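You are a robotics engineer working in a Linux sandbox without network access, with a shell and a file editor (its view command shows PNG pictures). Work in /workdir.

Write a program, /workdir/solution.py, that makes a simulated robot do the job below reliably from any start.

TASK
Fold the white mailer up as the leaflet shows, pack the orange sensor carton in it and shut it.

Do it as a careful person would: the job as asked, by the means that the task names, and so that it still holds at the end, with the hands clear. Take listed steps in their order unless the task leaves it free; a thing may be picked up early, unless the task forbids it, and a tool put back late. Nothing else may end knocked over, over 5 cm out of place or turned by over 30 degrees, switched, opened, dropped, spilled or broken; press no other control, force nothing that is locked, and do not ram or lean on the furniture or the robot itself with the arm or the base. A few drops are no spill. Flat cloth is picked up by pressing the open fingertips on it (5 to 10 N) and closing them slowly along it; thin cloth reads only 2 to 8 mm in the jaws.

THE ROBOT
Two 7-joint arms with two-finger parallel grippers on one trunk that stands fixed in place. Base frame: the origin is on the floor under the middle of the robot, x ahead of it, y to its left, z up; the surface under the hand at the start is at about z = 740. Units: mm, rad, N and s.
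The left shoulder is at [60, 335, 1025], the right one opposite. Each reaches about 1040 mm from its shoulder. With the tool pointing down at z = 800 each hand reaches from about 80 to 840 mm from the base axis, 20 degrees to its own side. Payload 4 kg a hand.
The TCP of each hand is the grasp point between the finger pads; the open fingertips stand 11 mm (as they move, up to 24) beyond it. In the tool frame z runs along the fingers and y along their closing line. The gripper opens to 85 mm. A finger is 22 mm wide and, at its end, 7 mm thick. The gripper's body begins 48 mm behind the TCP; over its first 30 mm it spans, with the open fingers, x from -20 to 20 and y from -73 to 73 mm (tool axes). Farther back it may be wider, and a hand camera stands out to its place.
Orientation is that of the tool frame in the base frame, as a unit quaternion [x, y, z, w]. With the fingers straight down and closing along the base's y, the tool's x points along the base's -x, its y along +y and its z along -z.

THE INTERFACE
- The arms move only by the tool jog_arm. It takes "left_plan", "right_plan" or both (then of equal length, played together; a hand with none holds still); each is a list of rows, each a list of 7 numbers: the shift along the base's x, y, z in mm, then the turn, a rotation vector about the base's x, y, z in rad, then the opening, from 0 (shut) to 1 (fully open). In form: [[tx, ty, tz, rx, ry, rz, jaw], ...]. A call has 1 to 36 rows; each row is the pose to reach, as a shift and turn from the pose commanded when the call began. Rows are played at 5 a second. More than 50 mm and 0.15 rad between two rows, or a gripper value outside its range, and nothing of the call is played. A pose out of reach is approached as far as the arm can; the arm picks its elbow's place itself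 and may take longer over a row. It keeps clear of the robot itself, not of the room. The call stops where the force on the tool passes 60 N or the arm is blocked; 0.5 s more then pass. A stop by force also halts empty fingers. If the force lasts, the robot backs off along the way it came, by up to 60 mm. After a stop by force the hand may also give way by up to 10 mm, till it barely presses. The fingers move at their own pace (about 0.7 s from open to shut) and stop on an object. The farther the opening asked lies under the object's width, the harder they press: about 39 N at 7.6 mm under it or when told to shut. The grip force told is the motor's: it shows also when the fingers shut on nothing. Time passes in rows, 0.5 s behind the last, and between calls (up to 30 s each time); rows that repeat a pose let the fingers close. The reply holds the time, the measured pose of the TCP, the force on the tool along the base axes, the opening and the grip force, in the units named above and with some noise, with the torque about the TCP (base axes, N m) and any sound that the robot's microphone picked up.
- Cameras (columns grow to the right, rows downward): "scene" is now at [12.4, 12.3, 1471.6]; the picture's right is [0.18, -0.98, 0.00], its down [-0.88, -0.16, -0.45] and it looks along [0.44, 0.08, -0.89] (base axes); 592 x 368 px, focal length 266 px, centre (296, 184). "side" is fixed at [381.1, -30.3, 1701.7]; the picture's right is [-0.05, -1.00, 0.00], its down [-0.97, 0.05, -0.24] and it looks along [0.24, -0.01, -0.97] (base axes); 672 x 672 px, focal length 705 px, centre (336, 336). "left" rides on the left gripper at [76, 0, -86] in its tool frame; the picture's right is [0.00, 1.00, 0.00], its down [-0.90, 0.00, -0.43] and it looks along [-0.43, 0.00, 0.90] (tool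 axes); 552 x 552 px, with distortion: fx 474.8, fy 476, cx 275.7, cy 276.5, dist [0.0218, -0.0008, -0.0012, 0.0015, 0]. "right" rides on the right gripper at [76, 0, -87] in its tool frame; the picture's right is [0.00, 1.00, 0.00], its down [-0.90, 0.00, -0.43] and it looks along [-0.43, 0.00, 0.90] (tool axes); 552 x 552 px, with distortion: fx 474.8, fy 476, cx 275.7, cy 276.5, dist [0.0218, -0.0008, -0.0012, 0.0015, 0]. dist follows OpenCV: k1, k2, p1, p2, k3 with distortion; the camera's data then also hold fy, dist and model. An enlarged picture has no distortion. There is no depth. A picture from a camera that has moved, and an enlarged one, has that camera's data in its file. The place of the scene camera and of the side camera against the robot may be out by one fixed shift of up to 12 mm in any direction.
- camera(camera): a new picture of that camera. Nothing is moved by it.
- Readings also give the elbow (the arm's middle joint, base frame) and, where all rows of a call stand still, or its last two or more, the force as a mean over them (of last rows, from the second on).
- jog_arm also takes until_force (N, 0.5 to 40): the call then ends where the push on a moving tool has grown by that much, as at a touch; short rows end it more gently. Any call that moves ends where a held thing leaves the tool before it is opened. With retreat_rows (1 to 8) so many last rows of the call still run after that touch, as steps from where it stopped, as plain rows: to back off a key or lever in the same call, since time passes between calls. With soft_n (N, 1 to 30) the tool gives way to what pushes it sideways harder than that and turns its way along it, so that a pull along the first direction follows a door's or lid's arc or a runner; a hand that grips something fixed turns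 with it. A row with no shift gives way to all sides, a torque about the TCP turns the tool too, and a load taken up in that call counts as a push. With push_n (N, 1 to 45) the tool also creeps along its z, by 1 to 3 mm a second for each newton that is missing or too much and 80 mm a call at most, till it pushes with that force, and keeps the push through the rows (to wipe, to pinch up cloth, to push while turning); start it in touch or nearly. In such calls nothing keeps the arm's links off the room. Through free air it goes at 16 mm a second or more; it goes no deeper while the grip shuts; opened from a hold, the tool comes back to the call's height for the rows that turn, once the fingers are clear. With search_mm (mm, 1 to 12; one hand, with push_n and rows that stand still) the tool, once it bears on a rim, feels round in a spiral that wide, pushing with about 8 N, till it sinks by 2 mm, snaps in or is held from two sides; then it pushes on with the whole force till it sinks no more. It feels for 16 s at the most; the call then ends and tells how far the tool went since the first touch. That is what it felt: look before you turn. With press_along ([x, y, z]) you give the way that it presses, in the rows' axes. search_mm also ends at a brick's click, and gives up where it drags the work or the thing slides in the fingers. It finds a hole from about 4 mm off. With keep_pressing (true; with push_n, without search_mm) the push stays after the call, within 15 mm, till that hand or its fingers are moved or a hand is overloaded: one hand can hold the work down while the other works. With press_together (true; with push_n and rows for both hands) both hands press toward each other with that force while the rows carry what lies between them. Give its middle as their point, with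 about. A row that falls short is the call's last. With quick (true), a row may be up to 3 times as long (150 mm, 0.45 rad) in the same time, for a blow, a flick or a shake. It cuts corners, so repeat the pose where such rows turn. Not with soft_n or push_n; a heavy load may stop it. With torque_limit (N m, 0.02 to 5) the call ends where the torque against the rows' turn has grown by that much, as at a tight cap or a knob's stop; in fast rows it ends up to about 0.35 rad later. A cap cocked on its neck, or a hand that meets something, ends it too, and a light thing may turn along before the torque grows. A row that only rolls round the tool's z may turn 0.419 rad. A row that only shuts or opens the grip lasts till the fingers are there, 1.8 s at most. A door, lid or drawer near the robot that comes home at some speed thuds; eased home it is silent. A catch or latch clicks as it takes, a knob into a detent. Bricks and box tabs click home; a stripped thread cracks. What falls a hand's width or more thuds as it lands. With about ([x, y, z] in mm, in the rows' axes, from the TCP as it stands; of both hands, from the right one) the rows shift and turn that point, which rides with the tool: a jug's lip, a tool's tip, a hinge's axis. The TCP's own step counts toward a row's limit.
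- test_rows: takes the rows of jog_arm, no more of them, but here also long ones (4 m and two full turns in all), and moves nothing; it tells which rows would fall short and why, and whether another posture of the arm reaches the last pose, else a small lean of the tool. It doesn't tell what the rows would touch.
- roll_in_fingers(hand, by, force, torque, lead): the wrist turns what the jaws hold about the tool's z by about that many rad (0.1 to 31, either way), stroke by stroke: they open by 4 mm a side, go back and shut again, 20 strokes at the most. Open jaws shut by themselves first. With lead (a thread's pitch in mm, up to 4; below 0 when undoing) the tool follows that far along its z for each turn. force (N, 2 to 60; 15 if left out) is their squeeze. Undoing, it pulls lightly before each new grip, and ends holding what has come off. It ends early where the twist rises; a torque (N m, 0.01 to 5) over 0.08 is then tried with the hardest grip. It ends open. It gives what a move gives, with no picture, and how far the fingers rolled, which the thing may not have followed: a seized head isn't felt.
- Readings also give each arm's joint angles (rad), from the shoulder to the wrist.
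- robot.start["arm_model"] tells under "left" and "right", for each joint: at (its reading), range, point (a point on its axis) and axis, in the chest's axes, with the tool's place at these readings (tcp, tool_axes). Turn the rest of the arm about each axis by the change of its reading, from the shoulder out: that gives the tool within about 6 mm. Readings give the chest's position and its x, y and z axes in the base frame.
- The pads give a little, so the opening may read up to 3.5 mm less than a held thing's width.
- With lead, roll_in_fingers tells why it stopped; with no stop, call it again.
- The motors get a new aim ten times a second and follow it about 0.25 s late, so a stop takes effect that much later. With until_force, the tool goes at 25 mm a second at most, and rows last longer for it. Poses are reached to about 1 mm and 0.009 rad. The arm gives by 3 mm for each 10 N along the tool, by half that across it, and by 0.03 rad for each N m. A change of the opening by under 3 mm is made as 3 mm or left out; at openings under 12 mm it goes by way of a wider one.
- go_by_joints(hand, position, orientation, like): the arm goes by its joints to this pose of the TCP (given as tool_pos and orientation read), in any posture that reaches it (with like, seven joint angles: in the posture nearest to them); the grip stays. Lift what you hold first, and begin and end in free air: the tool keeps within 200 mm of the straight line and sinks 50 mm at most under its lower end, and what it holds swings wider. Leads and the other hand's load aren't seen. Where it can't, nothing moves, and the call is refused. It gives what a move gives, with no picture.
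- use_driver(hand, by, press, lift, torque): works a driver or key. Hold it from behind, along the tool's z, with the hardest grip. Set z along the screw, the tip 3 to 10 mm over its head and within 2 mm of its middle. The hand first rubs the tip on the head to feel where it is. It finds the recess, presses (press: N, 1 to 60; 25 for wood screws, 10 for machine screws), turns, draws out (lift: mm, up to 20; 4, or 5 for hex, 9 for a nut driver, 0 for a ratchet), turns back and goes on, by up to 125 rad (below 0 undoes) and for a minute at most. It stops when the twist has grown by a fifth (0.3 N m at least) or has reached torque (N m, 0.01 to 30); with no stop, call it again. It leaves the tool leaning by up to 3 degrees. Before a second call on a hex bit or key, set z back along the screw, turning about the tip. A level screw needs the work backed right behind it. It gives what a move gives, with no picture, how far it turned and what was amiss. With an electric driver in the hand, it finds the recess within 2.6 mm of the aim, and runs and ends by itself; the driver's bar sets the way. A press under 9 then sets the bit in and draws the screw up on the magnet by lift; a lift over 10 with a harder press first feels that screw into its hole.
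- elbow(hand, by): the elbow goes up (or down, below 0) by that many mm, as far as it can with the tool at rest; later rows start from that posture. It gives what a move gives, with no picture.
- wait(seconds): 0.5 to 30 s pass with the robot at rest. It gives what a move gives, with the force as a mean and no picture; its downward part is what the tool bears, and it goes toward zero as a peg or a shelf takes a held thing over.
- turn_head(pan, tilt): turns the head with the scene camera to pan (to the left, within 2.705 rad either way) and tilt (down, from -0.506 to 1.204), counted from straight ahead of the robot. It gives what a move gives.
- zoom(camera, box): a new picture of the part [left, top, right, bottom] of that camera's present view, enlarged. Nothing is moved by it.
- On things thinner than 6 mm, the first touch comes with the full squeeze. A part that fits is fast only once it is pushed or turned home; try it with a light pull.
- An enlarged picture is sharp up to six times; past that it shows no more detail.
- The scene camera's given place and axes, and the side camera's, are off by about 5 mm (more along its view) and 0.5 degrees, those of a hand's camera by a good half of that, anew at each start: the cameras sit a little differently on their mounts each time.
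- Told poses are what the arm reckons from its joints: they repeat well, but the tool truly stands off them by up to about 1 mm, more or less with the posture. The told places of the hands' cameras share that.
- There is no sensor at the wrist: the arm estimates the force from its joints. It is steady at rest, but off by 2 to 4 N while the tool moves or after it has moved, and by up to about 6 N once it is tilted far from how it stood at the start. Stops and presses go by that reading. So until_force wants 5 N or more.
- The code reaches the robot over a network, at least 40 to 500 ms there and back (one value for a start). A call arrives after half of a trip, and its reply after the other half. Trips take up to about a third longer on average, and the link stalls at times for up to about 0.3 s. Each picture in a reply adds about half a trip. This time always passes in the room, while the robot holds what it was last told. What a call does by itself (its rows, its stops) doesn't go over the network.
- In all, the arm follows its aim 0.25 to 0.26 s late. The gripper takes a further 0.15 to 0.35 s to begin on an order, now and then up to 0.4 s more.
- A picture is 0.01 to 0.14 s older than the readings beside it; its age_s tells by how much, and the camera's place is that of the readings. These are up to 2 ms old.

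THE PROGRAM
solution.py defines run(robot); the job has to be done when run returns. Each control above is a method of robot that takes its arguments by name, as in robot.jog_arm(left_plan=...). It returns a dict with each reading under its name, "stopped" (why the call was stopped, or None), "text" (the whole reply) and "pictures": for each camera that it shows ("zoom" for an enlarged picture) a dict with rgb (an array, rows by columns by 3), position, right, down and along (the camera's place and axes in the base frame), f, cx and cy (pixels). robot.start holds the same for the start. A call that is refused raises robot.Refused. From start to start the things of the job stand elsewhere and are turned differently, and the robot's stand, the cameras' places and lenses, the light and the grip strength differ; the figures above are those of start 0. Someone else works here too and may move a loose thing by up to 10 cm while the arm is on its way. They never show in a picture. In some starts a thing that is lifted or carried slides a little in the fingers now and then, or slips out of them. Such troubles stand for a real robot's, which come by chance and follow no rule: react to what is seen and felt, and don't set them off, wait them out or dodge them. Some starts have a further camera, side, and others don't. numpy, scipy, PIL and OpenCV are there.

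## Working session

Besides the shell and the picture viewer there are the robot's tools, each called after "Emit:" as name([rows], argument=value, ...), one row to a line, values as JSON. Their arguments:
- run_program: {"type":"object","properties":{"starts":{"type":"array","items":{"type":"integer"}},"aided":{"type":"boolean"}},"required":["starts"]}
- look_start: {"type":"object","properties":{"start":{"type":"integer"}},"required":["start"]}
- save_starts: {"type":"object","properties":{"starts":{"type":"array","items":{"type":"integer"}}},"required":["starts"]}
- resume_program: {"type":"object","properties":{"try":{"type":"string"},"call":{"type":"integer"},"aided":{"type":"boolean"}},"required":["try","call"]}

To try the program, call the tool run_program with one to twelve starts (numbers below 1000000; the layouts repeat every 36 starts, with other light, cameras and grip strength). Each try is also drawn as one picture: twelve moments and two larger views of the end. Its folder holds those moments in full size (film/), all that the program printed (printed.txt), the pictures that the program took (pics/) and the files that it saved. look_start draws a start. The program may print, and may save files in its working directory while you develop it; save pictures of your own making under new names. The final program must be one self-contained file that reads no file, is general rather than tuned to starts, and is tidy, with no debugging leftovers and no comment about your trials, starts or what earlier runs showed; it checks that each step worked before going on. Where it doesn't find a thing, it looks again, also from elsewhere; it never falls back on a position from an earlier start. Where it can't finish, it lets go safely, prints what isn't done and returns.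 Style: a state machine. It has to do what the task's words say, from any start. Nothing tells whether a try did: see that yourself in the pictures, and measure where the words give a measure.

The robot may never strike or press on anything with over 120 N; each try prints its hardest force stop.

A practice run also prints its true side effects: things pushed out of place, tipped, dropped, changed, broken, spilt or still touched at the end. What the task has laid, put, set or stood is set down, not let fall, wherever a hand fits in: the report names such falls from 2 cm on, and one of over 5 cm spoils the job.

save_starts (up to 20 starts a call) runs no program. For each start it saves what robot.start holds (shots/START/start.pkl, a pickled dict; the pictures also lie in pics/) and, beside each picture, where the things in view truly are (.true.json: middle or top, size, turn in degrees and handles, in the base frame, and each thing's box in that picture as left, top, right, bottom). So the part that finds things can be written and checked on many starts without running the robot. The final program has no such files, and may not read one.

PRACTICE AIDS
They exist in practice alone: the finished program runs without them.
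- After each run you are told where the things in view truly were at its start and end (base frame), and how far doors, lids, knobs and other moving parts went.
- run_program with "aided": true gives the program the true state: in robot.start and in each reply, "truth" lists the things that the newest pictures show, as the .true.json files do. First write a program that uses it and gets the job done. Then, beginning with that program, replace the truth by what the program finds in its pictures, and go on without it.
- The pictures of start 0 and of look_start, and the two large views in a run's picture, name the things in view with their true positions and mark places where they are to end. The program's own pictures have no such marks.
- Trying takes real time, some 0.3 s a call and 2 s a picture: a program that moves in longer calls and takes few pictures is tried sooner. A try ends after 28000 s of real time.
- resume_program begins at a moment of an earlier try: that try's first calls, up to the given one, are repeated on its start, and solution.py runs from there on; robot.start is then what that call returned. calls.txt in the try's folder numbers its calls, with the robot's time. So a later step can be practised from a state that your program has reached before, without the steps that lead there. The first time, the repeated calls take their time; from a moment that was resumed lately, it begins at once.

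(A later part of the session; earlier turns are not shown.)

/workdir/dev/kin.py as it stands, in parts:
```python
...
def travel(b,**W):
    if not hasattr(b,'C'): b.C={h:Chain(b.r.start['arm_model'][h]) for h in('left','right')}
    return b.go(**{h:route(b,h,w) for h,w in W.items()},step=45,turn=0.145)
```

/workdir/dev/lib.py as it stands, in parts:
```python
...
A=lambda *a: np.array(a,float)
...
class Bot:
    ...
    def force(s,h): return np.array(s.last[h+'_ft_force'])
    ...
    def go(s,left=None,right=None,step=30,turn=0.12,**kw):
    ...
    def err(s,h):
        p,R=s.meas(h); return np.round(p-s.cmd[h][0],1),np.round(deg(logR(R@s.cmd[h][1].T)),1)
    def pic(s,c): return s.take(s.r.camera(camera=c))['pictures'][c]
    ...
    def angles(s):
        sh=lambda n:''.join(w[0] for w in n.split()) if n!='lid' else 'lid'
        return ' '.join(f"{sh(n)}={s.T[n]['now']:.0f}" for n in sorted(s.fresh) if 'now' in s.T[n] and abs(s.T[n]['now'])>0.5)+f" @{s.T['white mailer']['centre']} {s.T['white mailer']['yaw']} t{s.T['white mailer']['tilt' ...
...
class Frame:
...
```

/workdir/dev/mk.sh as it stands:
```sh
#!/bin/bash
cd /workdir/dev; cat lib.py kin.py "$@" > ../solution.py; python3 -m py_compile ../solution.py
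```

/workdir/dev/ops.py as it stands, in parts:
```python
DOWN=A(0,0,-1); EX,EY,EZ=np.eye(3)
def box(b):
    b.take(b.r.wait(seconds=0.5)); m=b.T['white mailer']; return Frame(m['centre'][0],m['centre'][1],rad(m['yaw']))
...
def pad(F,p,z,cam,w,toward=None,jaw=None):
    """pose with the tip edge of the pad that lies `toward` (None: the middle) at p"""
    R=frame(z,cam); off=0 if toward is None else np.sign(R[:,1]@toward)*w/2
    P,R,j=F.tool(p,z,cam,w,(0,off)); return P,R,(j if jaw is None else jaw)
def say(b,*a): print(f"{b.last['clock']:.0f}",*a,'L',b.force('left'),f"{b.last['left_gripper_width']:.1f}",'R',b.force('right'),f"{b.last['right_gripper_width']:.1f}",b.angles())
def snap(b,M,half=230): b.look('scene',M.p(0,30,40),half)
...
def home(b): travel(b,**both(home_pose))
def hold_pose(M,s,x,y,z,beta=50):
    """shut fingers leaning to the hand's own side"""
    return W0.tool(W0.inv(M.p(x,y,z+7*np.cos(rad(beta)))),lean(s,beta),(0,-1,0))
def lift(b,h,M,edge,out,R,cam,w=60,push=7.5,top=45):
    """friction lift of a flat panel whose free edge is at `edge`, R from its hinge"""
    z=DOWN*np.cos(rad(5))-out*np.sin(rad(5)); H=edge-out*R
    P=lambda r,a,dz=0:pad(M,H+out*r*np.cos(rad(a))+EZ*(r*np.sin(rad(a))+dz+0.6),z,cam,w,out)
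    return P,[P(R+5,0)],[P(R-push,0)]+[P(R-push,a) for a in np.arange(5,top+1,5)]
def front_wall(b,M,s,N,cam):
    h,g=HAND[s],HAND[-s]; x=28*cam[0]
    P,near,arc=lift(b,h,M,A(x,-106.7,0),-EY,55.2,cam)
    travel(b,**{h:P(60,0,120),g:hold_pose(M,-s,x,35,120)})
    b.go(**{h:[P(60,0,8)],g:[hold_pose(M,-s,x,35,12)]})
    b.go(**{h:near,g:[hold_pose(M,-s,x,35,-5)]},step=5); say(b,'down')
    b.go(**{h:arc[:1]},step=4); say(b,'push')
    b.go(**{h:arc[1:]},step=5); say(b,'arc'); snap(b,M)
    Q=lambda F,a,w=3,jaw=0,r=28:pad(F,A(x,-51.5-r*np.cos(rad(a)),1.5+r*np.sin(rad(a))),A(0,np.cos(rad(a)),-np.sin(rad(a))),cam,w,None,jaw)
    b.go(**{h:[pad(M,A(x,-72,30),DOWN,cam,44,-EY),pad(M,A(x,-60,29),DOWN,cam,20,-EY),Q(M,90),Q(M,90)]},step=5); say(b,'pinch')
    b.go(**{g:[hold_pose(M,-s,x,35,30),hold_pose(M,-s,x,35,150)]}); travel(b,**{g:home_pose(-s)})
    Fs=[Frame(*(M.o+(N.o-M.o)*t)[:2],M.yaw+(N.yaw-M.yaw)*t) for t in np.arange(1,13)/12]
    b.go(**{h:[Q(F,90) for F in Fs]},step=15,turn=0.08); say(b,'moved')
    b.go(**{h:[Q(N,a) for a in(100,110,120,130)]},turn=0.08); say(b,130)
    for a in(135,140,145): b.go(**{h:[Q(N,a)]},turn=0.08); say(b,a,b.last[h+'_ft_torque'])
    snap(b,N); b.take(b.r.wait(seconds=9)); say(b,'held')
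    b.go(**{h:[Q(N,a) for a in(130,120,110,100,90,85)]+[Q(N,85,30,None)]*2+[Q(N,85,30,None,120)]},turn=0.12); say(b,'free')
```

View /workdir/pics/m.png

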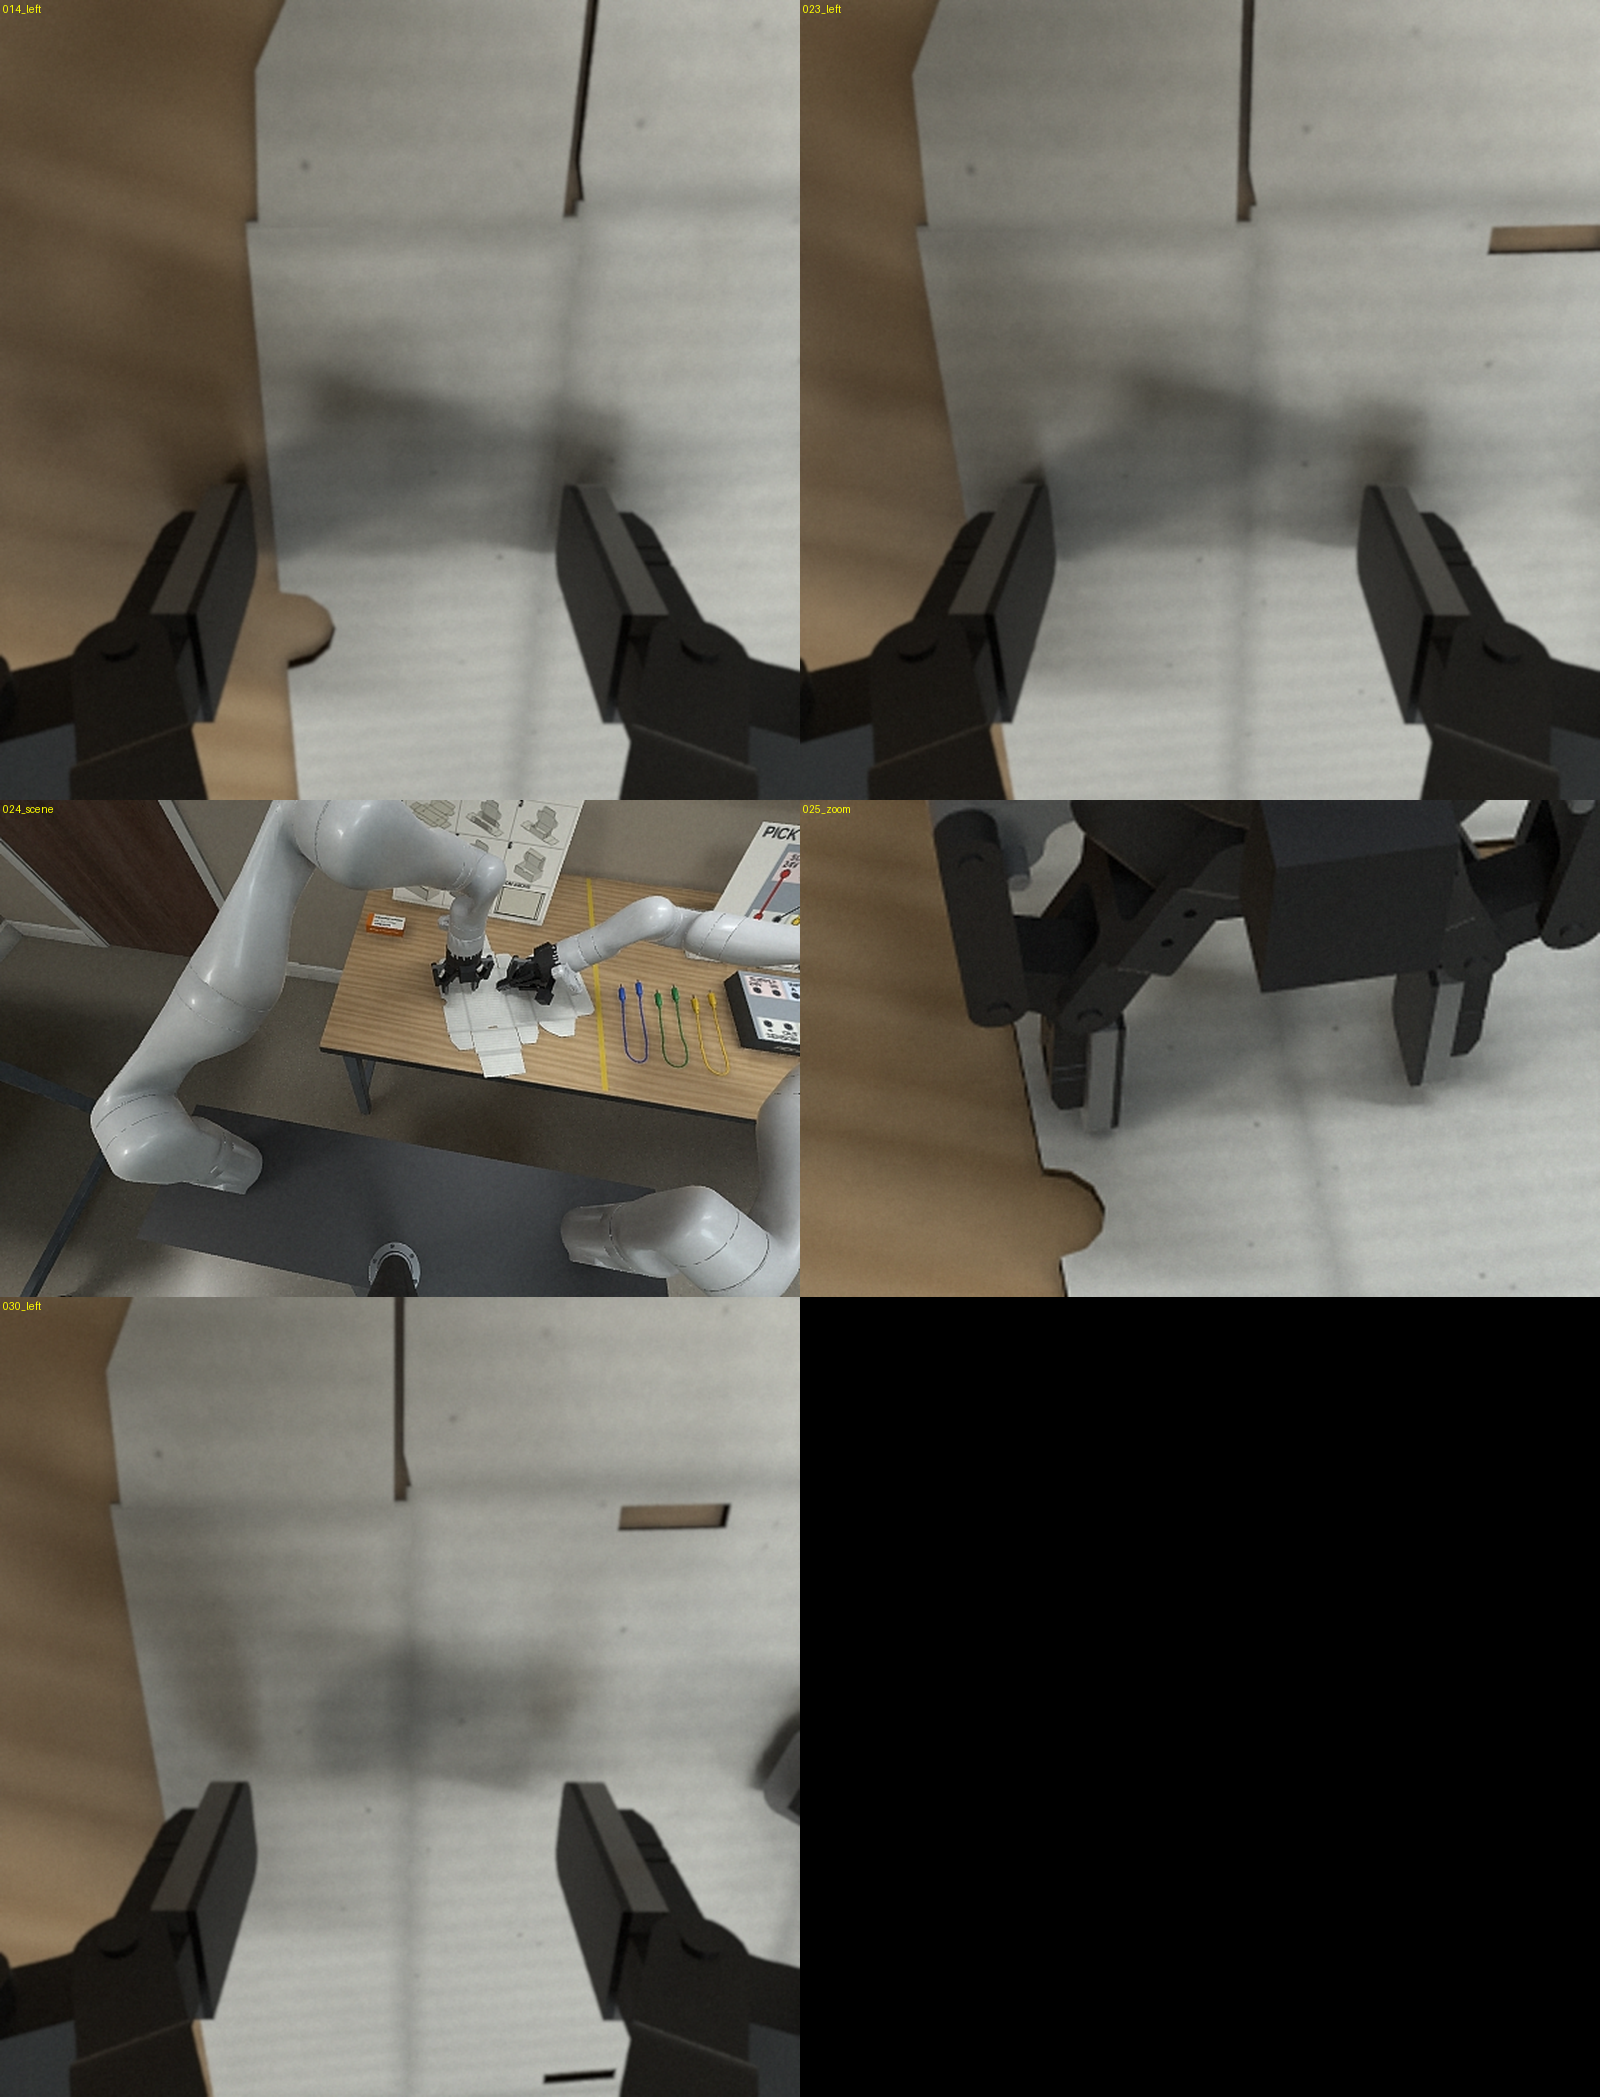

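```bash
cd /workdir && cat > dev/e5.py <<'E'
def run(robot):
    b=Bot(robot); M=Frame(540,-113,rad(-163.3)); cam=A(-1,0,0); x=-28; h,g='left','right'
    P,near,arc=lift(b,h,M,A(x,-106.7,0),-EY,55.2,cam)
    travel(b,**{h:P(60,0,120),g:hold_pose(M,1,x,35,120)})
    b.go(**{h:[P(60,0,8)],g:[hold_pose(M,1,x,35,12)]})
    b.go(**{g:[hold_pose(M,1,x,35,-9)]},step=5); say(b,'down',b.err(h))
    def trial(name,P,zs):
        for z in zs:
            b.go(**{h:[P(-113,10)]},step=20); b.go(**{h:[P(-111,z),P(-109,z)]},step=4); f0=b.force(h); print(name,z,'err',M.R.T@b.err(h)[0],M.R.T@f0)
            for y in(-105,-102,-98):
                b.go(**{h:[P(y,z)]},step=3); print('    ',y,M.R.T@b.err(h)[0],M.R.T@b.force(h),round(b.last[h+'_gripper_width'],1),b.angles())
            b.go(**{h:[P(-112,z),P(-113,10)]},step=8)
    t=rad(3.5)
    trial('pad',lambda y,z:pad(M,A(x,y,z+.4),A(0,np.sin(t),-np.cos(t))*A(1,-1,1)*A(1,-1,1) if 0 else A(0,np.sin(t),-np.cos(t)),cam,60,-EY),(-1,-3))
    trial('back',lambda y,z:pad(M,A(x,y-7,z),DOWN,cam,0),(0,-1.5))
    b.go(**{h:[pad(M,A(x,-125,20),DOWN,A(0,-1,0),0)]})
    trial('side',lambda y,z:pad(M,A(x,y-11,z),DOWN,A(0,-1,0),0),(1,0,-1.5))
E
dev/mk.sh ops.py e5.py
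```

```text
(no output)
```

Emit:
resume_program(try="runs/018_start0", call=6, aided=true)

```text
start 0: the program ran to its end; ended at 74 s after 46 calls; force stops 0; side effects: mailer is still touched; picture: runs/020_start0/film.png
truly, at the start (base frame, mm): white mailer middle [540.0, -113.0, 741.0], turned -163.0 degrees; orange sensor carton middle [610.0, 83.0, 754.0], turned -105.0 degrees; white mailer inside top [541.0, -116.0, 743.0], turned -163.0 degrees; white mailer left front ear middle [621.0, -8.0, 741.0], turned to -0.0 degrees (shut 90.0, open 0.0); white mailer front wall middle [518.0, -37.0, 741.0], turned to 0.0 degrees (shut 90.0, open 0.0); white mailer right lid wing middle [492.0, -291.0, 741.0], turned to 0.0 degrees (shut 90.0, open 0.0); white mailer right back ear middle [460.0, -218.0, 741.0], turned to 0.0 degrees (shut 90.0, open 0.0); white mailer lid middle [585.0, -263.0, 741.0], turned to -0.0 degrees (shut 90.0, open 0.0); white mailer back wall middle [563.0, -188.0, 741.0], turned to -0.0 degrees (shut 90.0, open 0.0); white mailer right outer wall middle [429.0, -146.0, 741.0], turned to -0.0 degrees (shut 90.0, open 0.0); white mailer right front ear middle [415.0, -69.0, 741.0], turned to -0.0 degrees (shut 90.0, open 0.0); white mailer right wall top middle [399.0, -155.0, 741.0], turned to -0.0 degrees (shut 90.0, open 0.0); white mailer tuck flap middle [606.0, -333.0, 741.0], turned to -0.0 degrees (shut 90.0, open 0.0); white mailer right inner wall middle [371.0, -163.0, 741.0], turned to -0.0 degrees (shut 90.0, open 0.0); white mailer left outer wall middle [651.0, -79.0, 741.0], turned to -0.0 degrees (shut 90.0, open 0.0); white mailer left wall top middle [681.0, -71.0, 741.0], turned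 to -0.0 degrees (shut 90.0, open 0.0)
truly, at the end (base frame, mm): white mailer middle [543.0, -114.0, 741.0], turned -164.0 degrees; orange sensor carton middle [720.0, 170.0, 754.0], turned -90.0 degrees; white mailer inside top [544.0, -117.0, 743.0], turned -164.0 degrees; white mailer back wall middle [565.0, -190.0, 741.0], turned to 0.0 degrees (shut 90.0, open 0.0); white mailer front wall middle [521.0, -38.0, 742.0], turned to 0.1 degrees (shut 90.0, open 0.0); white mailer left back ear middle [668.0, -158.0, 742.0], turned to 0.0 degrees (shut 90.0, open 0.0); white mailer left front ear middle [624.0, -9.0, 742.0], turned to 0.0 degrees (shut 90.0, open 0.0); white mailer left outer wall middle [654.0, -81.0, 742.0], turned to 0.0 degrees (shut 90.0, open 0.0); white mailer lid middle [587.0, -264.0, 742.0], turned to -0.0 degrees (shut 90.0, open 0.0); white mailer left lid wing middle [680.0, -237.0, 742.0], turned to 0.0 degrees (shut 90.0, open 0.0); white mailer right back ear middle [462.0, -218.0, 742.0], turned to 0.0 degrees (shut 90.0, open 0.0); white mailer left wall top middle [684.0, -72.0, 742.0], turned to -0.0 degrees (shut 90.0, open 0.0); white mailer right front ear middle [418.0, -69.0, 742.0], turned to -0.0 degrees (shut 90.0, open 0.0); white mailer right outer wall middle [431.0, -146.0, 742.0], turned to 0.0 degrees (shut 90.0, open 0.0); white mailer right lid wing middle [494.0, -292.0, 742.0], turned to -0.0 degrees (shut 90.0, open 0.0); white mailer left inner wall middle [713.0, -64.0, 742.0], turned to -0.0 degrees (shut 90.0, open 0.0)
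truly, parts that move: white mailer left front ear turns from 90 (shut) to 0 (open) degrees: -0 at the start, -0 to -0 on the way, 0 at the end; white mailer front wall turns from 90 (shut) to 0 (open) degrees: 0 at the start, 0 to 0.1 on the way, 0.1 at the end; white mailer right lid wing turns from 90 (shut) to 0 (open) degrees: 0 at the start, 0 to 0 on the way, -0 at the end; white mailer right back ear turns from 90 (shut) to 0 (open) degrees: 0 at the start, 0 to 0 on the way, 0 at the end; white mailer lid turns from 90 (shut) to 0 (open) degrees: -0 at the start, -0 to -0 on the way, -0 at the end; white mailer back wall turns from 90 (shut) to 0 (open) degrees: -0 at the start, -0 to -0 on the way, 0 at the end; white mailer right outer wall turns from 90 (shut) to 0 (open) degrees: -0 at the start, -0 to -0 on the way, 0 at the end; white mailer right front ear turns from 90 (shut) to 0 (open) degrees: -0 at the start, -0 to -0 on the way, -0 at the end
23 down (array([ 0.2, -0.2,  0.8]), array([-0.1,  0.1, -0.3])) L [ 0.3  2.7 -1. ] 60.3 R [-4.1 -3.4 18.8] 0.0  @[540.0, -112.0, 741.0] -163.0 t0
pad -1 err [-0.1 -0.4  0.6] [-0.5 -2.9  1.6]
     -105 [-0.9 -1.7  0.4] [-1.  -6.   2.9] 60.9  @[540.0, -112.0, 741.0] -163.0 t0
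     -102 [-1.  -4.3  0.2] [-0.8 -9.2  2.6] 61.2  @[540.0, -112.0, 741.0] -163.0 t0
     -98 [-2.  -6.9 -0.1] [  0.4 -13.3   5. ] 62.1  @[541.0, -113.0, 741.0] -163.0 t0
pad -3 err [-0.6 -0.7  2.6] [-2.3 -5.5  2.9]
     -105 [-1.2 -0.7  2.7] [-1.6 -4.1  3.8] 60.9  @[541.0, -113.0, 741.0] -163.0 t0
     -102 [-1.3 -3.3  2.5] [-1.1 -7.4  4.4] 61.2  @[541.0, -113.0, 741.0] -163.0 t0
     -98 [-1.3 -6.7  1.9] [  0.1 -11.8   7.1] 62.1  @[541.0, -113.0, 741.0] -163.0 t0
back 0 err [0. 0. 0.] [-1.4 -2.   1. ]
     -105 [-0.7 -0.3  1. ] [-1.6 -2.5  0.5] 0.0  @[542.0, -113.0, 741.0] -163.0 t0
     -102 [-0.7 -1.6  2.1] [-1.3 -4.4  5. ] 0.0  @[542.0, -113.0, 741.0] -163.0 t0
     -98 [-1.1 -1.2  2.5] [-0.9 -3.7  6.6] 0.0  @[542.0, -113.0, 741.0] -163.0 t0
back -1.5 err [-0.9 -1.   1.4] [-0.5 -1.8  2.6]
     -105 [-0.6 -0.6  1.4] [-1.5 -2.8  3.1] 0.0  @[542.0, -113.0, 741.0] -163.0 t0
     -102 [-0.5 -3.2  1.4] [-1.9 -5.6  3.8] 0.0  @[542.0, -113.0, 741.0] -163.0 t0
     -98 [-0.7 -6.6  1.3] [  0.3 -10.9   5.6] 0.0  @[542.0, -113.0, 741.0] -163.0 t0
side 1 err [-0.1 -0.2  0.4] [-0.7 -0.8  2. ]
     -105 [-0.6 -1.6  0.3] [-0.2 -3.3  2. ] 0.0  @[542.0, -113.0, 741.0] -163.0 t0
     -102 [-0.7 -4.4  0.3] [-0.1 -7.8  3. ] 0.0  @[542.0, -113.0, 741.0] -163.0 t0
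     -98 [-1.4 -7.2  0.3] [ -0.5 -12.4   4.4] 0.0  @[542.0, -114.0, 741.0] -164.0 t0
side 0 err [-0.3 -0.6  0.2] [-1.8 -2.3  0.8]
     -105 [-0.6 -1.   0.1] [-2.1 -1.2  0.7] 0.0  @[543.0, -114.0, 741.0] -164.0 t0
     -102 [-0.7 -3.6  0.3] [-1.7 -5.3  1.2] 0.0  @[543.0, -114.0, 741.0] -164.0 t0
     -98 [-1.  -7.1  0.6] [  0.1 -11.7   4.3] 0.0  @[543.0, -114.0, 741.0] -164.0 t0
side -1.5 err [-0.9 -0.9  1.4] [-2.6 -2.3  1.8]
     -105 [-0.5 -1.5  1.3] [-2.3 -4.1  3.2] 0.0  @[543.0, -114.0, 741.0] -164.0 t0
     -102 [-0.4 -3.4  1.3] [-1.7 -7.2  4.8] 0.0  @[543.0, -114.0, 741.0] -164.0 t0
     -98 [-0.5 -7.2  1.3] [  0.3 -13.5   7.2] 0.0  @[543.0, -114.0, 741.0] -164.0 t0
```

```bash
cd /workdir && cat $(ls -d runs/* | tail -1)/printed.txt
```

```text
23 down (array([ 0.2, -0.2,  0.8]), array([-0.1,  0.1, -0.3])) L [ 0.3  2.7 -1. ] 60.3 R [-4.1 -3.4 18.8] 0.0  @[540.0, -112.0, 741.0] -163.0 t0
pad -1 err [-0.1 -0.4  0.6] [-0.5 -2.9  1.6]
     -105 [-0.9 -1.7  0.4] [-1.  -6.   2.9] 60.9  @[540.0, -112.0, 741.0] -163.0 t0
     -102 [-1.  -4.3  0.2] [-0.8 -9.2  2.6] 61.2  @[540.0, -112.0, 741.0] -163.0 t0
     -98 [-2.  -6.9 -0.1] [  0.4 -13.3   5. ] 62.1  @[541.0, -113.0, 741.0] -163.0 t0
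pad -3 err [-0.6 -0.7  2.6] [-2.3 -5.5  2.9]
     -105 [-1.2 -0.7  2.7] [-1.6 -4.1  3.8] 60.9  @[541.0, -113.0, 741.0] -163.0 t0
     -102 [-1.3 -3.3  2.5] [-1.1 -7.4  4.4] 61.2  @[541.0, -113.0, 741.0] -163.0 t0
     -98 [-1.3 -6.7  1.9] [  0.1 -11.8   7.1] 62.1  @[541.0, -113.0, 741.0] -163.0 t0
back 0 err [0. 0. 0.] [-1.4 -2.   1. ]
     -105 [-0.7 -0.3  1. ] [-1.6 -2.5  0.5] 0.0  @[542.0, -113.0, 741.0] -163.0 t0
     -102 [-0.7 -1.6  2.1] [-1.3 -4.4  5. ] 0.0  @[542.0, -113.0, 741.0] -163.0 t0
     -98 [-1.1 -1.2  2.5] [-0.9 -3.7  6.6] 0.0  @[542.0, -113.0, 741.0] -163.0 t0
back -1.5 err [-0.9 -1.   1.4] [-0.5 -1.8  2.6]
     -105 [-0.6 -0.6  1.4] [-1.5 -2.8  3.1] 0.0  @[542.0, -113.0, 741.0] -163.0 t0
     -102 [-0.5 -3.2  1.4] [-1.9 -5.6  3.8] 0.0  @[542.0, -113.0, 741.0] -163.0 t0
     -98 [-0.7 -6.6  1.3] [  0.3 -10.9   5.6] 0.0  @[542.0, -113.0, 741.0] -163.0 t0
side 1 err [-0.1 -0.2  0.4] [-0.7 -0.8  2. ]
     -105 [-0.6 -1.6  0.3] [-0.2 -3.3  2. ] 0.0  @[542.0, -113.0, 741.0] -163.0 t0
     -102 [-0.7 -4.4  0.3] [-0.1 -7.8  3. ] 0.0  @[542.0, -113.0, 741.0] -163.0 t0
     -98 [-1.4 -7.2  0.3] [ -0.5 -12.4   4.4] 0.0  @[542.0, -114.0, 741.0] -164.0 t0
side 0 err [-0.3 -0.6  0.2] [-1.8 -2.3  0.8]
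     -105 [-0.6 -1.   0.1] [-2.1 -1.2  0.7] 0.0  @[543.0, -114.0, 741.0] -164.0 t0
     -102 [-0.7 -3.6  0.3] [-1.7 -5.3  1.2] 0.0  @[543.0, -114.0, 741.0] -164.0 t0
     -98 [-1.  -7.1  0.6] [  0.1 -11.7   4.3] 0.0  @[543.0, -114.0, 741.0] -164.0 t0
side -1.5 err [-0.9 -0.9  1.4] [-2.6 -2.3  1.8]
     -105 [-0.5 -1.5  1.3] [-2.3 -4.1  3.2] 0.0  @[543.0, -114.0, 741.0] -164.0 t0
     -102 [-0.4 -3.4  1.3] [-1.7 -7.2  4.8] 0.0  @[543.0, -114.0, 741.0] -164.0 t0
     -98 [-0.5 -7.2  1.3] [  0.3 -13.5   7.2] 0.0  @[543.0, -114.0, 741.0] -164.0 t0
```

```bash
cd /workdir
python3 - <<'E'
s=open('/workdir/dev/ops.py').read()
s=s.replace("z=DOWN*np.cos(rad(5))-out*np.sin(rad(5))","z=DOWN*np.cos(rad(4))-out*np.sin(rad(4))")
s=s.replace("return P,[P(R+5,0)],[P(R-push,0)]+","return P,[P(R+4,0,-2)],[P(R-push,0,-2)]+")
s=s.replace("hold_pose(M,-s,x,35,-5)","hold_pose(M,-s,x,35,-9)")
s=s.replace("b.go(**{h:arc[1:]},step=5); say(b,'arc'); snap(b,M)","""for i in(1,4,7): b.go(**{h:arc[i:i+3]},step=5); say(b,'arc')
    b.pic(h)""")
s=s.replace("(135,140,145)","(135,138)")
open('/workdir/dev/ops.py','w').write(s)
E
cat > dev/e4.py <<'E'
def run(robot):
    b=Bot(robot); M=box(b)
    front_wall(b,M,-1,Frame(430,-100,rad(-90)),A(-1,0,0))
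    home(b); snap(b,box(b)); say(b)
E
dev/mk.sh ops.py e4.py
```

```text
(no output)
```

Emit:
resume_program(try="runs/018_start0", call=6, aided=true)

```text
start 0: the program ran to its end; ended at 71 s after 24 calls; force stops 0; side effects: none; picture: runs/021_start0/film.png
truly, at the start (base frame, mm): white mailer middle [540.0, -113.0, 741.0], turned -163.0 degrees; orange sensor carton middle [610.0, 83.0, 754.0], turned -105.0 degrees; white mailer inside top [541.0, -116.0, 743.0], turned -163.0 degrees; white mailer left front ear middle [621.0, -8.0, 741.0], turned to -0.0 degrees (shut 90.0, open 0.0); white mailer front wall middle [518.0, -37.0, 741.0], turned to 0.0 degrees (shut 90.0, open 0.0); white mailer right lid wing middle [492.0, -291.0, 741.0], turned to 0.0 degrees (shut 90.0, open 0.0); white mailer right back ear middle [460.0, -218.0, 741.0], turned to 0.0 degrees (shut 90.0, open 0.0); white mailer lid middle [585.0, -263.0, 741.0], turned to -0.0 degrees (shut 90.0, open 0.0); white mailer back wall middle [563.0, -188.0, 741.0], turned to -0.0 degrees (shut 90.0, open 0.0); white mailer right outer wall middle [429.0, -146.0, 741.0], turned to -0.0 degrees (shut 90.0, open 0.0); white mailer right front ear middle [415.0, -69.0, 741.0], turned to -0.0 degrees (shut 90.0, open 0.0); white mailer right wall top middle [399.0, -155.0, 741.0], turned to -0.0 degrees (shut 90.0, open 0.0); white mailer tuck flap middle [606.0, -333.0, 741.0], turned to -0.0 degrees (shut 90.0, open 0.0); white mailer right inner wall middle [371.0, -163.0, 741.0], turned to -0.0 degrees (shut 90.0, open 0.0); white mailer left outer wall middle [651.0, -79.0, 741.0], turned to -0.0 degrees (shut 90.0, open 0.0); white mailer left wall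 top middle [681.0, -71.0, 741.0], turned to -0.0 degrees (shut 90.0, open 0.0)
truly, at the end (base frame, mm): white mailer middle [544.0, -120.0, 742.0], turned -164.0 degrees; orange sensor carton middle [720.0, 170.0, 754.0], turned -90.0 degrees; white mailer inside top [545.0, -123.0, 743.0], turned -164.0 degrees; white mailer right lid wing middle [495.0, -297.0, 742.0], turned to -0.0 degrees (shut 90.0, open 0.0); white mailer right back ear middle [462.0, -224.0, 742.0], turned to 0.2 degrees (shut 90.0, open 0.0); blue patch lead middle [512.0, -463.0, 742.0]; white mailer right inner wall middle [374.0, -169.0, 742.0], turned to -0.0 degrees (shut 90.0, open 0.0); white mailer right wall top middle [403.0, -161.0, 742.0], turned to -0.0 degrees (shut 90.0, open 0.0); white mailer right outer wall middle [432.0, -152.0, 742.0], turned to 0.4 degrees (shut 90.0, open 0.0); white mailer lid middle [587.0, -270.0, 742.0], turned to -0.1 degrees (shut 90.0, open 0.0); white mailer tuck flap middle [608.0, -341.0, 742.0], turned to -0.0 degrees (shut 90.0, open 0.0); white mailer back wall middle [566.0, -196.0, 742.0], turned to 0.1 degrees (shut 90.0, open 0.0); blue plug middle [614.0, -440.0, 746.0], turned -90.0 degrees; green patch lead middle [513.0, -549.0, 742.0]; white mailer right front ear middle [419.0, -76.0, 748.0], turned to -0.0 degrees (shut 90.0, open 0.0); blue plug middle [638.0, -483.0, 746.0], turned -90.0 degrees
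truly, parts that move: white mailer left front ear turns from 90 (shut) to 0 (open) degrees: -0 at the start, -0 to -0 on the way, 0 at the end; white mailer front wall turns from 90 (shut) to 0 (open) degrees: 0 at the start, 0 to 36.6 on the way, 13.8 at the end; white mailer right lid wing turns from 90 (shut) to 0 (open) degrees: 0 at the start, 0 to 0 on the way, -0 at the end; white mailer right back ear turns from 90 (shut) to 0 (open) degrees: 0 at the start, 0 to 0.2 on the way, 0.2 at the end; white mailer lid turns from 90 (shut) to 0 (open) degrees: -0 at the start, -0.1 to -0 on the way, -0.1 at the end; white mailer back wall turns from 90 (shut) to 0 (open) degrees: -0 at the start, -0 to 4.4 on the way, 0.1 at the end; white mailer right outer wall turns from 90 (shut) to 0 (open) degrees: -0 at the start, -0 to 0.7 on the way, 0.4 at the end; white mailer right front ear turns from 90 (shut) to 0 (open) degrees: -0 at the start, -0 to -0 on the way, -0 at the end
24 down L [-0.8  2.2  0.9] 60.3 R [-4.2 -3.  18.4] 0.0  @[540.0, -112.0, 741.0] -163.0 t0
25 push L [-4.2 11.2  4.3] 61.5 R [-3.7 -3.4 18.1] 0.0  @[541.0, -113.0, 741.0] -163.0 t0
26 arc L [-1.2 11.  -1. ] 61.2 R [-2.7 -4.  18.9] 0.0 bw=2 fw=6 @[541.0, -113.0, 743.0] -163.0 t2
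28 arc L [-2.2 13.7  0. ] 62.1 R [-2.4 -4.6 19.3] 0.0 bw=4 fw=11 low=1 @[542.0, -114.0, 745.0] -163.0 t4
29 arc L [-2.  11.7  3.1] 61.5 R [-1.5 -5.6 18.2] 0.0 bw=1 fw=35 low=1 row=1 @[543.0, -115.0, 742.0] -164.0 t1
31 pinch L [ 1.3  1.  -0.2] 0.0 R [ 0.1 -4.4 15.9] 0.0 fw=14 low=1 @[545.0, -120.0, 741.0] -164.0 t0
41 moved L [0.4 2.1 1.2] 0.0 R [ 0.2  0.3 -0.3] 29.9 fw=14 low=1 @[544.0, -120.0, 742.0] -164.0 t0
44 130 L [ 0.9 -0.7  1.1] 0.0 R [-0.1  0.5  1. ] 29.9 fw=14 low=1 @[544.0, -120.0, 742.0] -164.0 t0
45 135 [-0.14, -0.05, -0.04] L [1.5 0.  1.9] 0.0 R [-0.2  0.5  1.1] 29.9 fw=14 low=1 @[544.0, -120.0, 742.0] -164.0 t0
46 138 [-0.06, -0.14, 0.03] L [ 1.  -0.1  1.7] 0.0 R [0.  0.1 0.9] 29.9 fw=14 low=1 @[544.0, -120.0, 742.0] -164.0 t0
56 held L [ 0.5 -0.1  1.6] 0.0 R [-0.2  0.   0.8] 29.9 fw=14 low=1 @[544.0, -120.0, 742.0] -164.0 t0
61 free L [0.5 1.6 1.2] 29.9 R [-0.2 -0.1  1.3] 29.9 fw=14 low=1 @[544.0, -120.0, 742.0] -164.0 t0
71 L [1.3 1.4 1.7] 29.9 R [-0.6 -0.9  1.4] 29.9  @[544.0, -120.0, 742.0] -164.0 t0
```

```bash
cd /workdir && python3 - <<'E'
s=open('/workdir/dev/ops.py').read()
s=s.replace("[P(R-push,a) for a in np.arange(5,top+1,5)]","[P(R-np.interp(a,(5,20,65),(push,5,4)),a,-1) for a in np.arange(5,top+1,5)]").replace("top=45","top=65")
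s=s.replace(",x,35,",",x,12,")
s=s.replace("for i in(1,4,7): b.go(**{h:arc[i:i+3]},step=5); say(b,'arc')","for i in range(1,13,2): b.go(**{h:arc[i:i+2]},step=5); say(b,'arc',M.R.T@b.err(h)[0],M.R.T@b.force(h))")
s=s.replace("pad(M,A(x,-72,30),DOWN,cam,44,-EY),pad(M,A(x,-60,29),DOWN,cam,20,-EY)","pad(M,A(x,-66,38),DOWN,cam,44,-EY),pad(M,A(x,-57,29),DOWN,cam,20,-EY)")
open('/workdir/dev/ops.py','w').write(s)
E
dev/mk.sh ops.py e4.py
```

```text
(no output)
```

Emit:
resume_program(try="runs/018_start0", call=6, aided=true)

```text
start 0: the program ran to its end; ended at 73 s after 27 calls; force stops 0; side effects: none; picture: runs/022_start0/film.png
truly, at the start (base frame, mm): white mailer middle [540.0, -113.0, 741.0], turned -163.0 degrees; orange sensor carton middle [610.0, 83.0, 754.0], turned -105.0 degrees; white mailer inside top [541.0, -116.0, 743.0], turned -163.0 degrees; white mailer left front ear middle [621.0, -8.0, 741.0], turned to -0.0 degrees (shut 90.0, open 0.0); white mailer front wall middle [518.0, -37.0, 741.0], turned to 0.0 degrees (shut 90.0, open 0.0); white mailer right lid wing middle [492.0, -291.0, 741.0], turned to 0.0 degrees (shut 90.0, open 0.0); white mailer right back ear middle [460.0, -218.0, 741.0], turned to 0.0 degrees (shut 90.0, open 0.0); white mailer lid middle [585.0, -263.0, 741.0], turned to -0.0 degrees (shut 90.0, open 0.0); white mailer back wall middle [563.0, -188.0, 741.0], turned to -0.0 degrees (shut 90.0, open 0.0); white mailer right outer wall middle [429.0, -146.0, 741.0], turned to -0.0 degrees (shut 90.0, open 0.0); white mailer right front ear middle [415.0, -69.0, 741.0], turned to -0.0 degrees (shut 90.0, open 0.0); white mailer right wall top middle [399.0, -155.0, 741.0], turned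 to -0.0 degrees (shut 90.0, open 0.0); white mailer tuck flap middle [606.0, -333.0, 741.0], turned to -0.0 degrees (shut 90.0, open 0.0); white mailer right inner wall middle [371.0, -163.0, 741.0], turned to -0.0 degrees (shut 90.0, open 0.0); white mailer left outer wall middle [651.0, -79.0, 741.0], turned to -0.0 degrees (shut 90.0, open 0.0); white mailer left wall top middle [681.0, -71.0, 741.0], turned to -0.0 degrees (shut 90.0, open 0.0)
truly, at the end (base frame, mm): white mailer middle [541.0, -113.0, 742.0], turned -163.0 degrees; orange sensor carton middle [720.0, 170.0, 754.0], turned -90.0 degrees; white mailer inside top [542.0, -117.0, 743.0], turned -163.0 degrees; white mailer right lid wing middle [493.0, -291.0, 742.0], turned to -0.0 degrees (shut 90.0, open 0.0); white mailer right back ear middle [460.0, -218.0, 742.0], turned to 0.0 degrees (shut 90.0, open 0.0); blue patch lead middle [512.0, -463.0, 742.0]; white mailer right inner wall middle [372.0, -164.0, 742.0], turned to -0.0 degrees (shut 90.0, open 0.0); white mailer right wall top middle [400.0, -155.0, 742.0], turned to -0.0 degrees (shut 90.0, open 0.0); white mailer right outer wall middle [430.0, -146.0, 742.0], turned to 0.0 degrees (shut 90.0, open 0.0); white mailer lid middle [586.0, -263.0, 742.0], turned to -0.0 degrees (shut 90.0, open 0.0); white mailer tuck flap middle [607.0, -333.0, 742.0], turned to -0.0 degrees (shut 90.0, open 0.0); white mailer back wall middle [564.0, -189.0, 742.0], turned to 0.0 degrees (shut 90.0, open 0.0); blue plug middle [614.0, -440.0, 746.0], turned -90.0 degrees; green patch lead middle [513.0, -549.0, 742.0]; white mailer right front ear middle [416.0, -69.0, 742.0], turned to 0.0 degrees (shut 90.0, open 0.0); blue plug middle [638.0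, -483.0, 746.0], turned -90.0 degrees
truly, parts that move: white mailer left front ear turns from 90 (shut) to 0 (open) degrees: -0 at the start, -0 to -0 on the way, 0 at the end; white mailer front wall turns from 90 (shut) to 0 (open) degrees: 0 at the start, 0 to 5.8 on the way, 0 at the end; white mailer right lid wing turns from 90 (shut) to 0 (open) degrees: 0 at the start, 0 to 0 on the way, -0 at the end; white mailer right back ear turns from 90 (shut) to 0 (open) degrees: 0 at the start, 0 to 0 on the way, 0 at the end; white mailer lid turns from 90 (shut) to 0 (open) degrees: -0 at the start, -0 to -0 on the way, -0 at the end; white mailer back wall turns from 90 (shut) to 0 (open) degrees: -0 at the start, -0 to -0 on the way, 0 at the end; white mailer right outer wall turns from 90 (shut) to 0 (open) degrees: -0 at the start, -0 to -0 on the way, 0 at the end; white mailer right front ear turns from 90 (shut) to 0 (open) degrees: -0 at the start, -0 to -0 on the way, 0 at the end
24 down L [-2.2  2.   1.3] 60.3 R [-3.8 -3.8 18.5] 0.0  @[540.0, -113.0, 741.0] -163.0 t0
25 push L [-4.1 11.6  4.1] 61.5 R [-3.3 -4.  18.5] 0.0  @[540.0, -113.0, 741.0] -163.0 t0
26 arc [-2.2 -5.5 -3. ] [-2.3 -9.6 -1.2] L [-0.6  9.9 -1.2] 61.2 R [-3.  -4.5 18.7] 0.0 fw=6 @[541.0, -113.0, 741.0] -163.0 t0
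27 arc [-0.4 -0.1 -0.3] [-2.9 -2.6 -0.3] L [ 2.   3.3 -0.3] 60.3 R [-2.9 -4.1 18.5] 0.0  @[541.0, -113.0, 741.0] -163.0 t0
28 arc [-0.6 -0.1  0.5] [-2.  -0.7  0. ] L [1.7 1.3 0. ] 60.3 R [-2.9 -4.2 18.6] 0.0  @[541.0, -113.0, 741.0] -163.0 t0
29 arc [-0.6  0.4  0.3] [-2.  -2.   0.5] L [1.3 2.5 0.5] 60.3 R [-2.9 -4.2 18.6] 0.0  @[541.0, -113.0, 741.0] -163.0 t0
30 arc [-0.3  0.7 -0.4] [-0.7 -1.8 -0.1] L [ 0.2  1.9 -0.1] 60.3 R [-2.8 -4.1 18.5] 0.0  @[541.0, -113.0, 741.0] -163.0 t0
31 arc [-0.3  0.1 -0.4] [-1.5 -3.6 -0.4] L [ 0.4  3.9 -0.4] 60.3 R [-2.8 -4.1 18.6] 0.0  @[541.0, -113.0, 741.0] -163.0 t0
34 pinch L [ 0.7  2.  -1.1] 0.0 R [-2.7 -4.1 18.5] 0.0  @[541.0, -113.0, 741.0] -163.0 t0
43 moved L [1.  1.6 0.7] 0.0 R [ 0.2  1.9 -0.2] 29.9  @[541.0, -113.0, 742.0] -163.0 t0
46 130 L [ 2.2 -0.8  0. ] 0.0 R [1.1 1.9 0.3] 29.9  @[541.0, -113.0, 742.0] -163.0 t0
47 135 [-0.29, 0.21, -0.13] L [1.2 0.2 0.2] 0.0 R [1.1 2.  0.3] 29.9  @[541.0, -113.0, 742.0] -163.0 t0
48 138 [-0.18, 0.11, -0.02] L [1.3 0.5 1.1] 0.0 R [0.1 1.2 0.2] 29.9  @[541.0, -113.0, 742.0] -163.0 t0
58 held L [1.3 0.6 1.1] 0.0 R [0.1 1.1 0.1] 29.9  @[541.0, -113.0, 742.0] -163.0 t0
63 free L [-0.1  1.4 -0.2] 29.9 R [-0.8  1.3  1.5] 29.9  @[541.0, -113.0, 742.0] -163.0 t0
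73 L [-0.2  1.  -1.2] 29.9 R [ 0.8 -0.6  1.7] 29.9  @[541.0, -113.0, 742.0] -163.0 t0
```

```bash
cd /workdir
cat > dev/e5.py <<'E'
def run(robot):
    b=Bot(robot); M=Frame(540,-113,rad(-163.3)); x=-28; h,g='left','right'
    S=lambda y,z:pad(M,A(x,y-11,z),DOWN,A(0,-1,0),0)
    P=lambda r,a,dz=0:S(-51.5-r*np.cos(rad(a)),r*np.sin(rad(a))+dz)
    travel(b,**{h:P(60,0,120),g:hold_pose(M,1,x,22,120)})
    b.go(**{h:[P(60,0,8)],g:[hold_pose(M,1,x,22,12)]})
    b.go(**{h:[P(59,0,-.5)],g:[hold_pose(M,1,x,22,-10)]},step=5); say(b,'down',b.err(h))
    pr=lambda *a:print(*a,M.R.T@b.err(h)[0],M.R.T@b.force(h),b.angles())
    b.go(**{h:[P(48,0,-.5)]},step=4); pr('push')
    for a,r in((5,48),(10,49),(15,50),(20,50),(25,51),(30,51),(35,52),(40,52),(45,52),(50,52),(60,52)):
        b.go(**{h:[P(r,a,-.5)]},step=4); pr(a)
    b.go(**{h:[S(-53,45)]},step=5); pr(90)
    b.go(**{h:[S(-53,21.5)]},step=5); pr('low')
    for y in(-51,-49,-47,-45,-43,-41,-39,-45,-50,-55,-60,-65,-70): b.go(**{h:[S(y,21.5)]},step=5); pr(y)
E
dev/mk.sh ops.py e5.py
```

```text
(no output)
```

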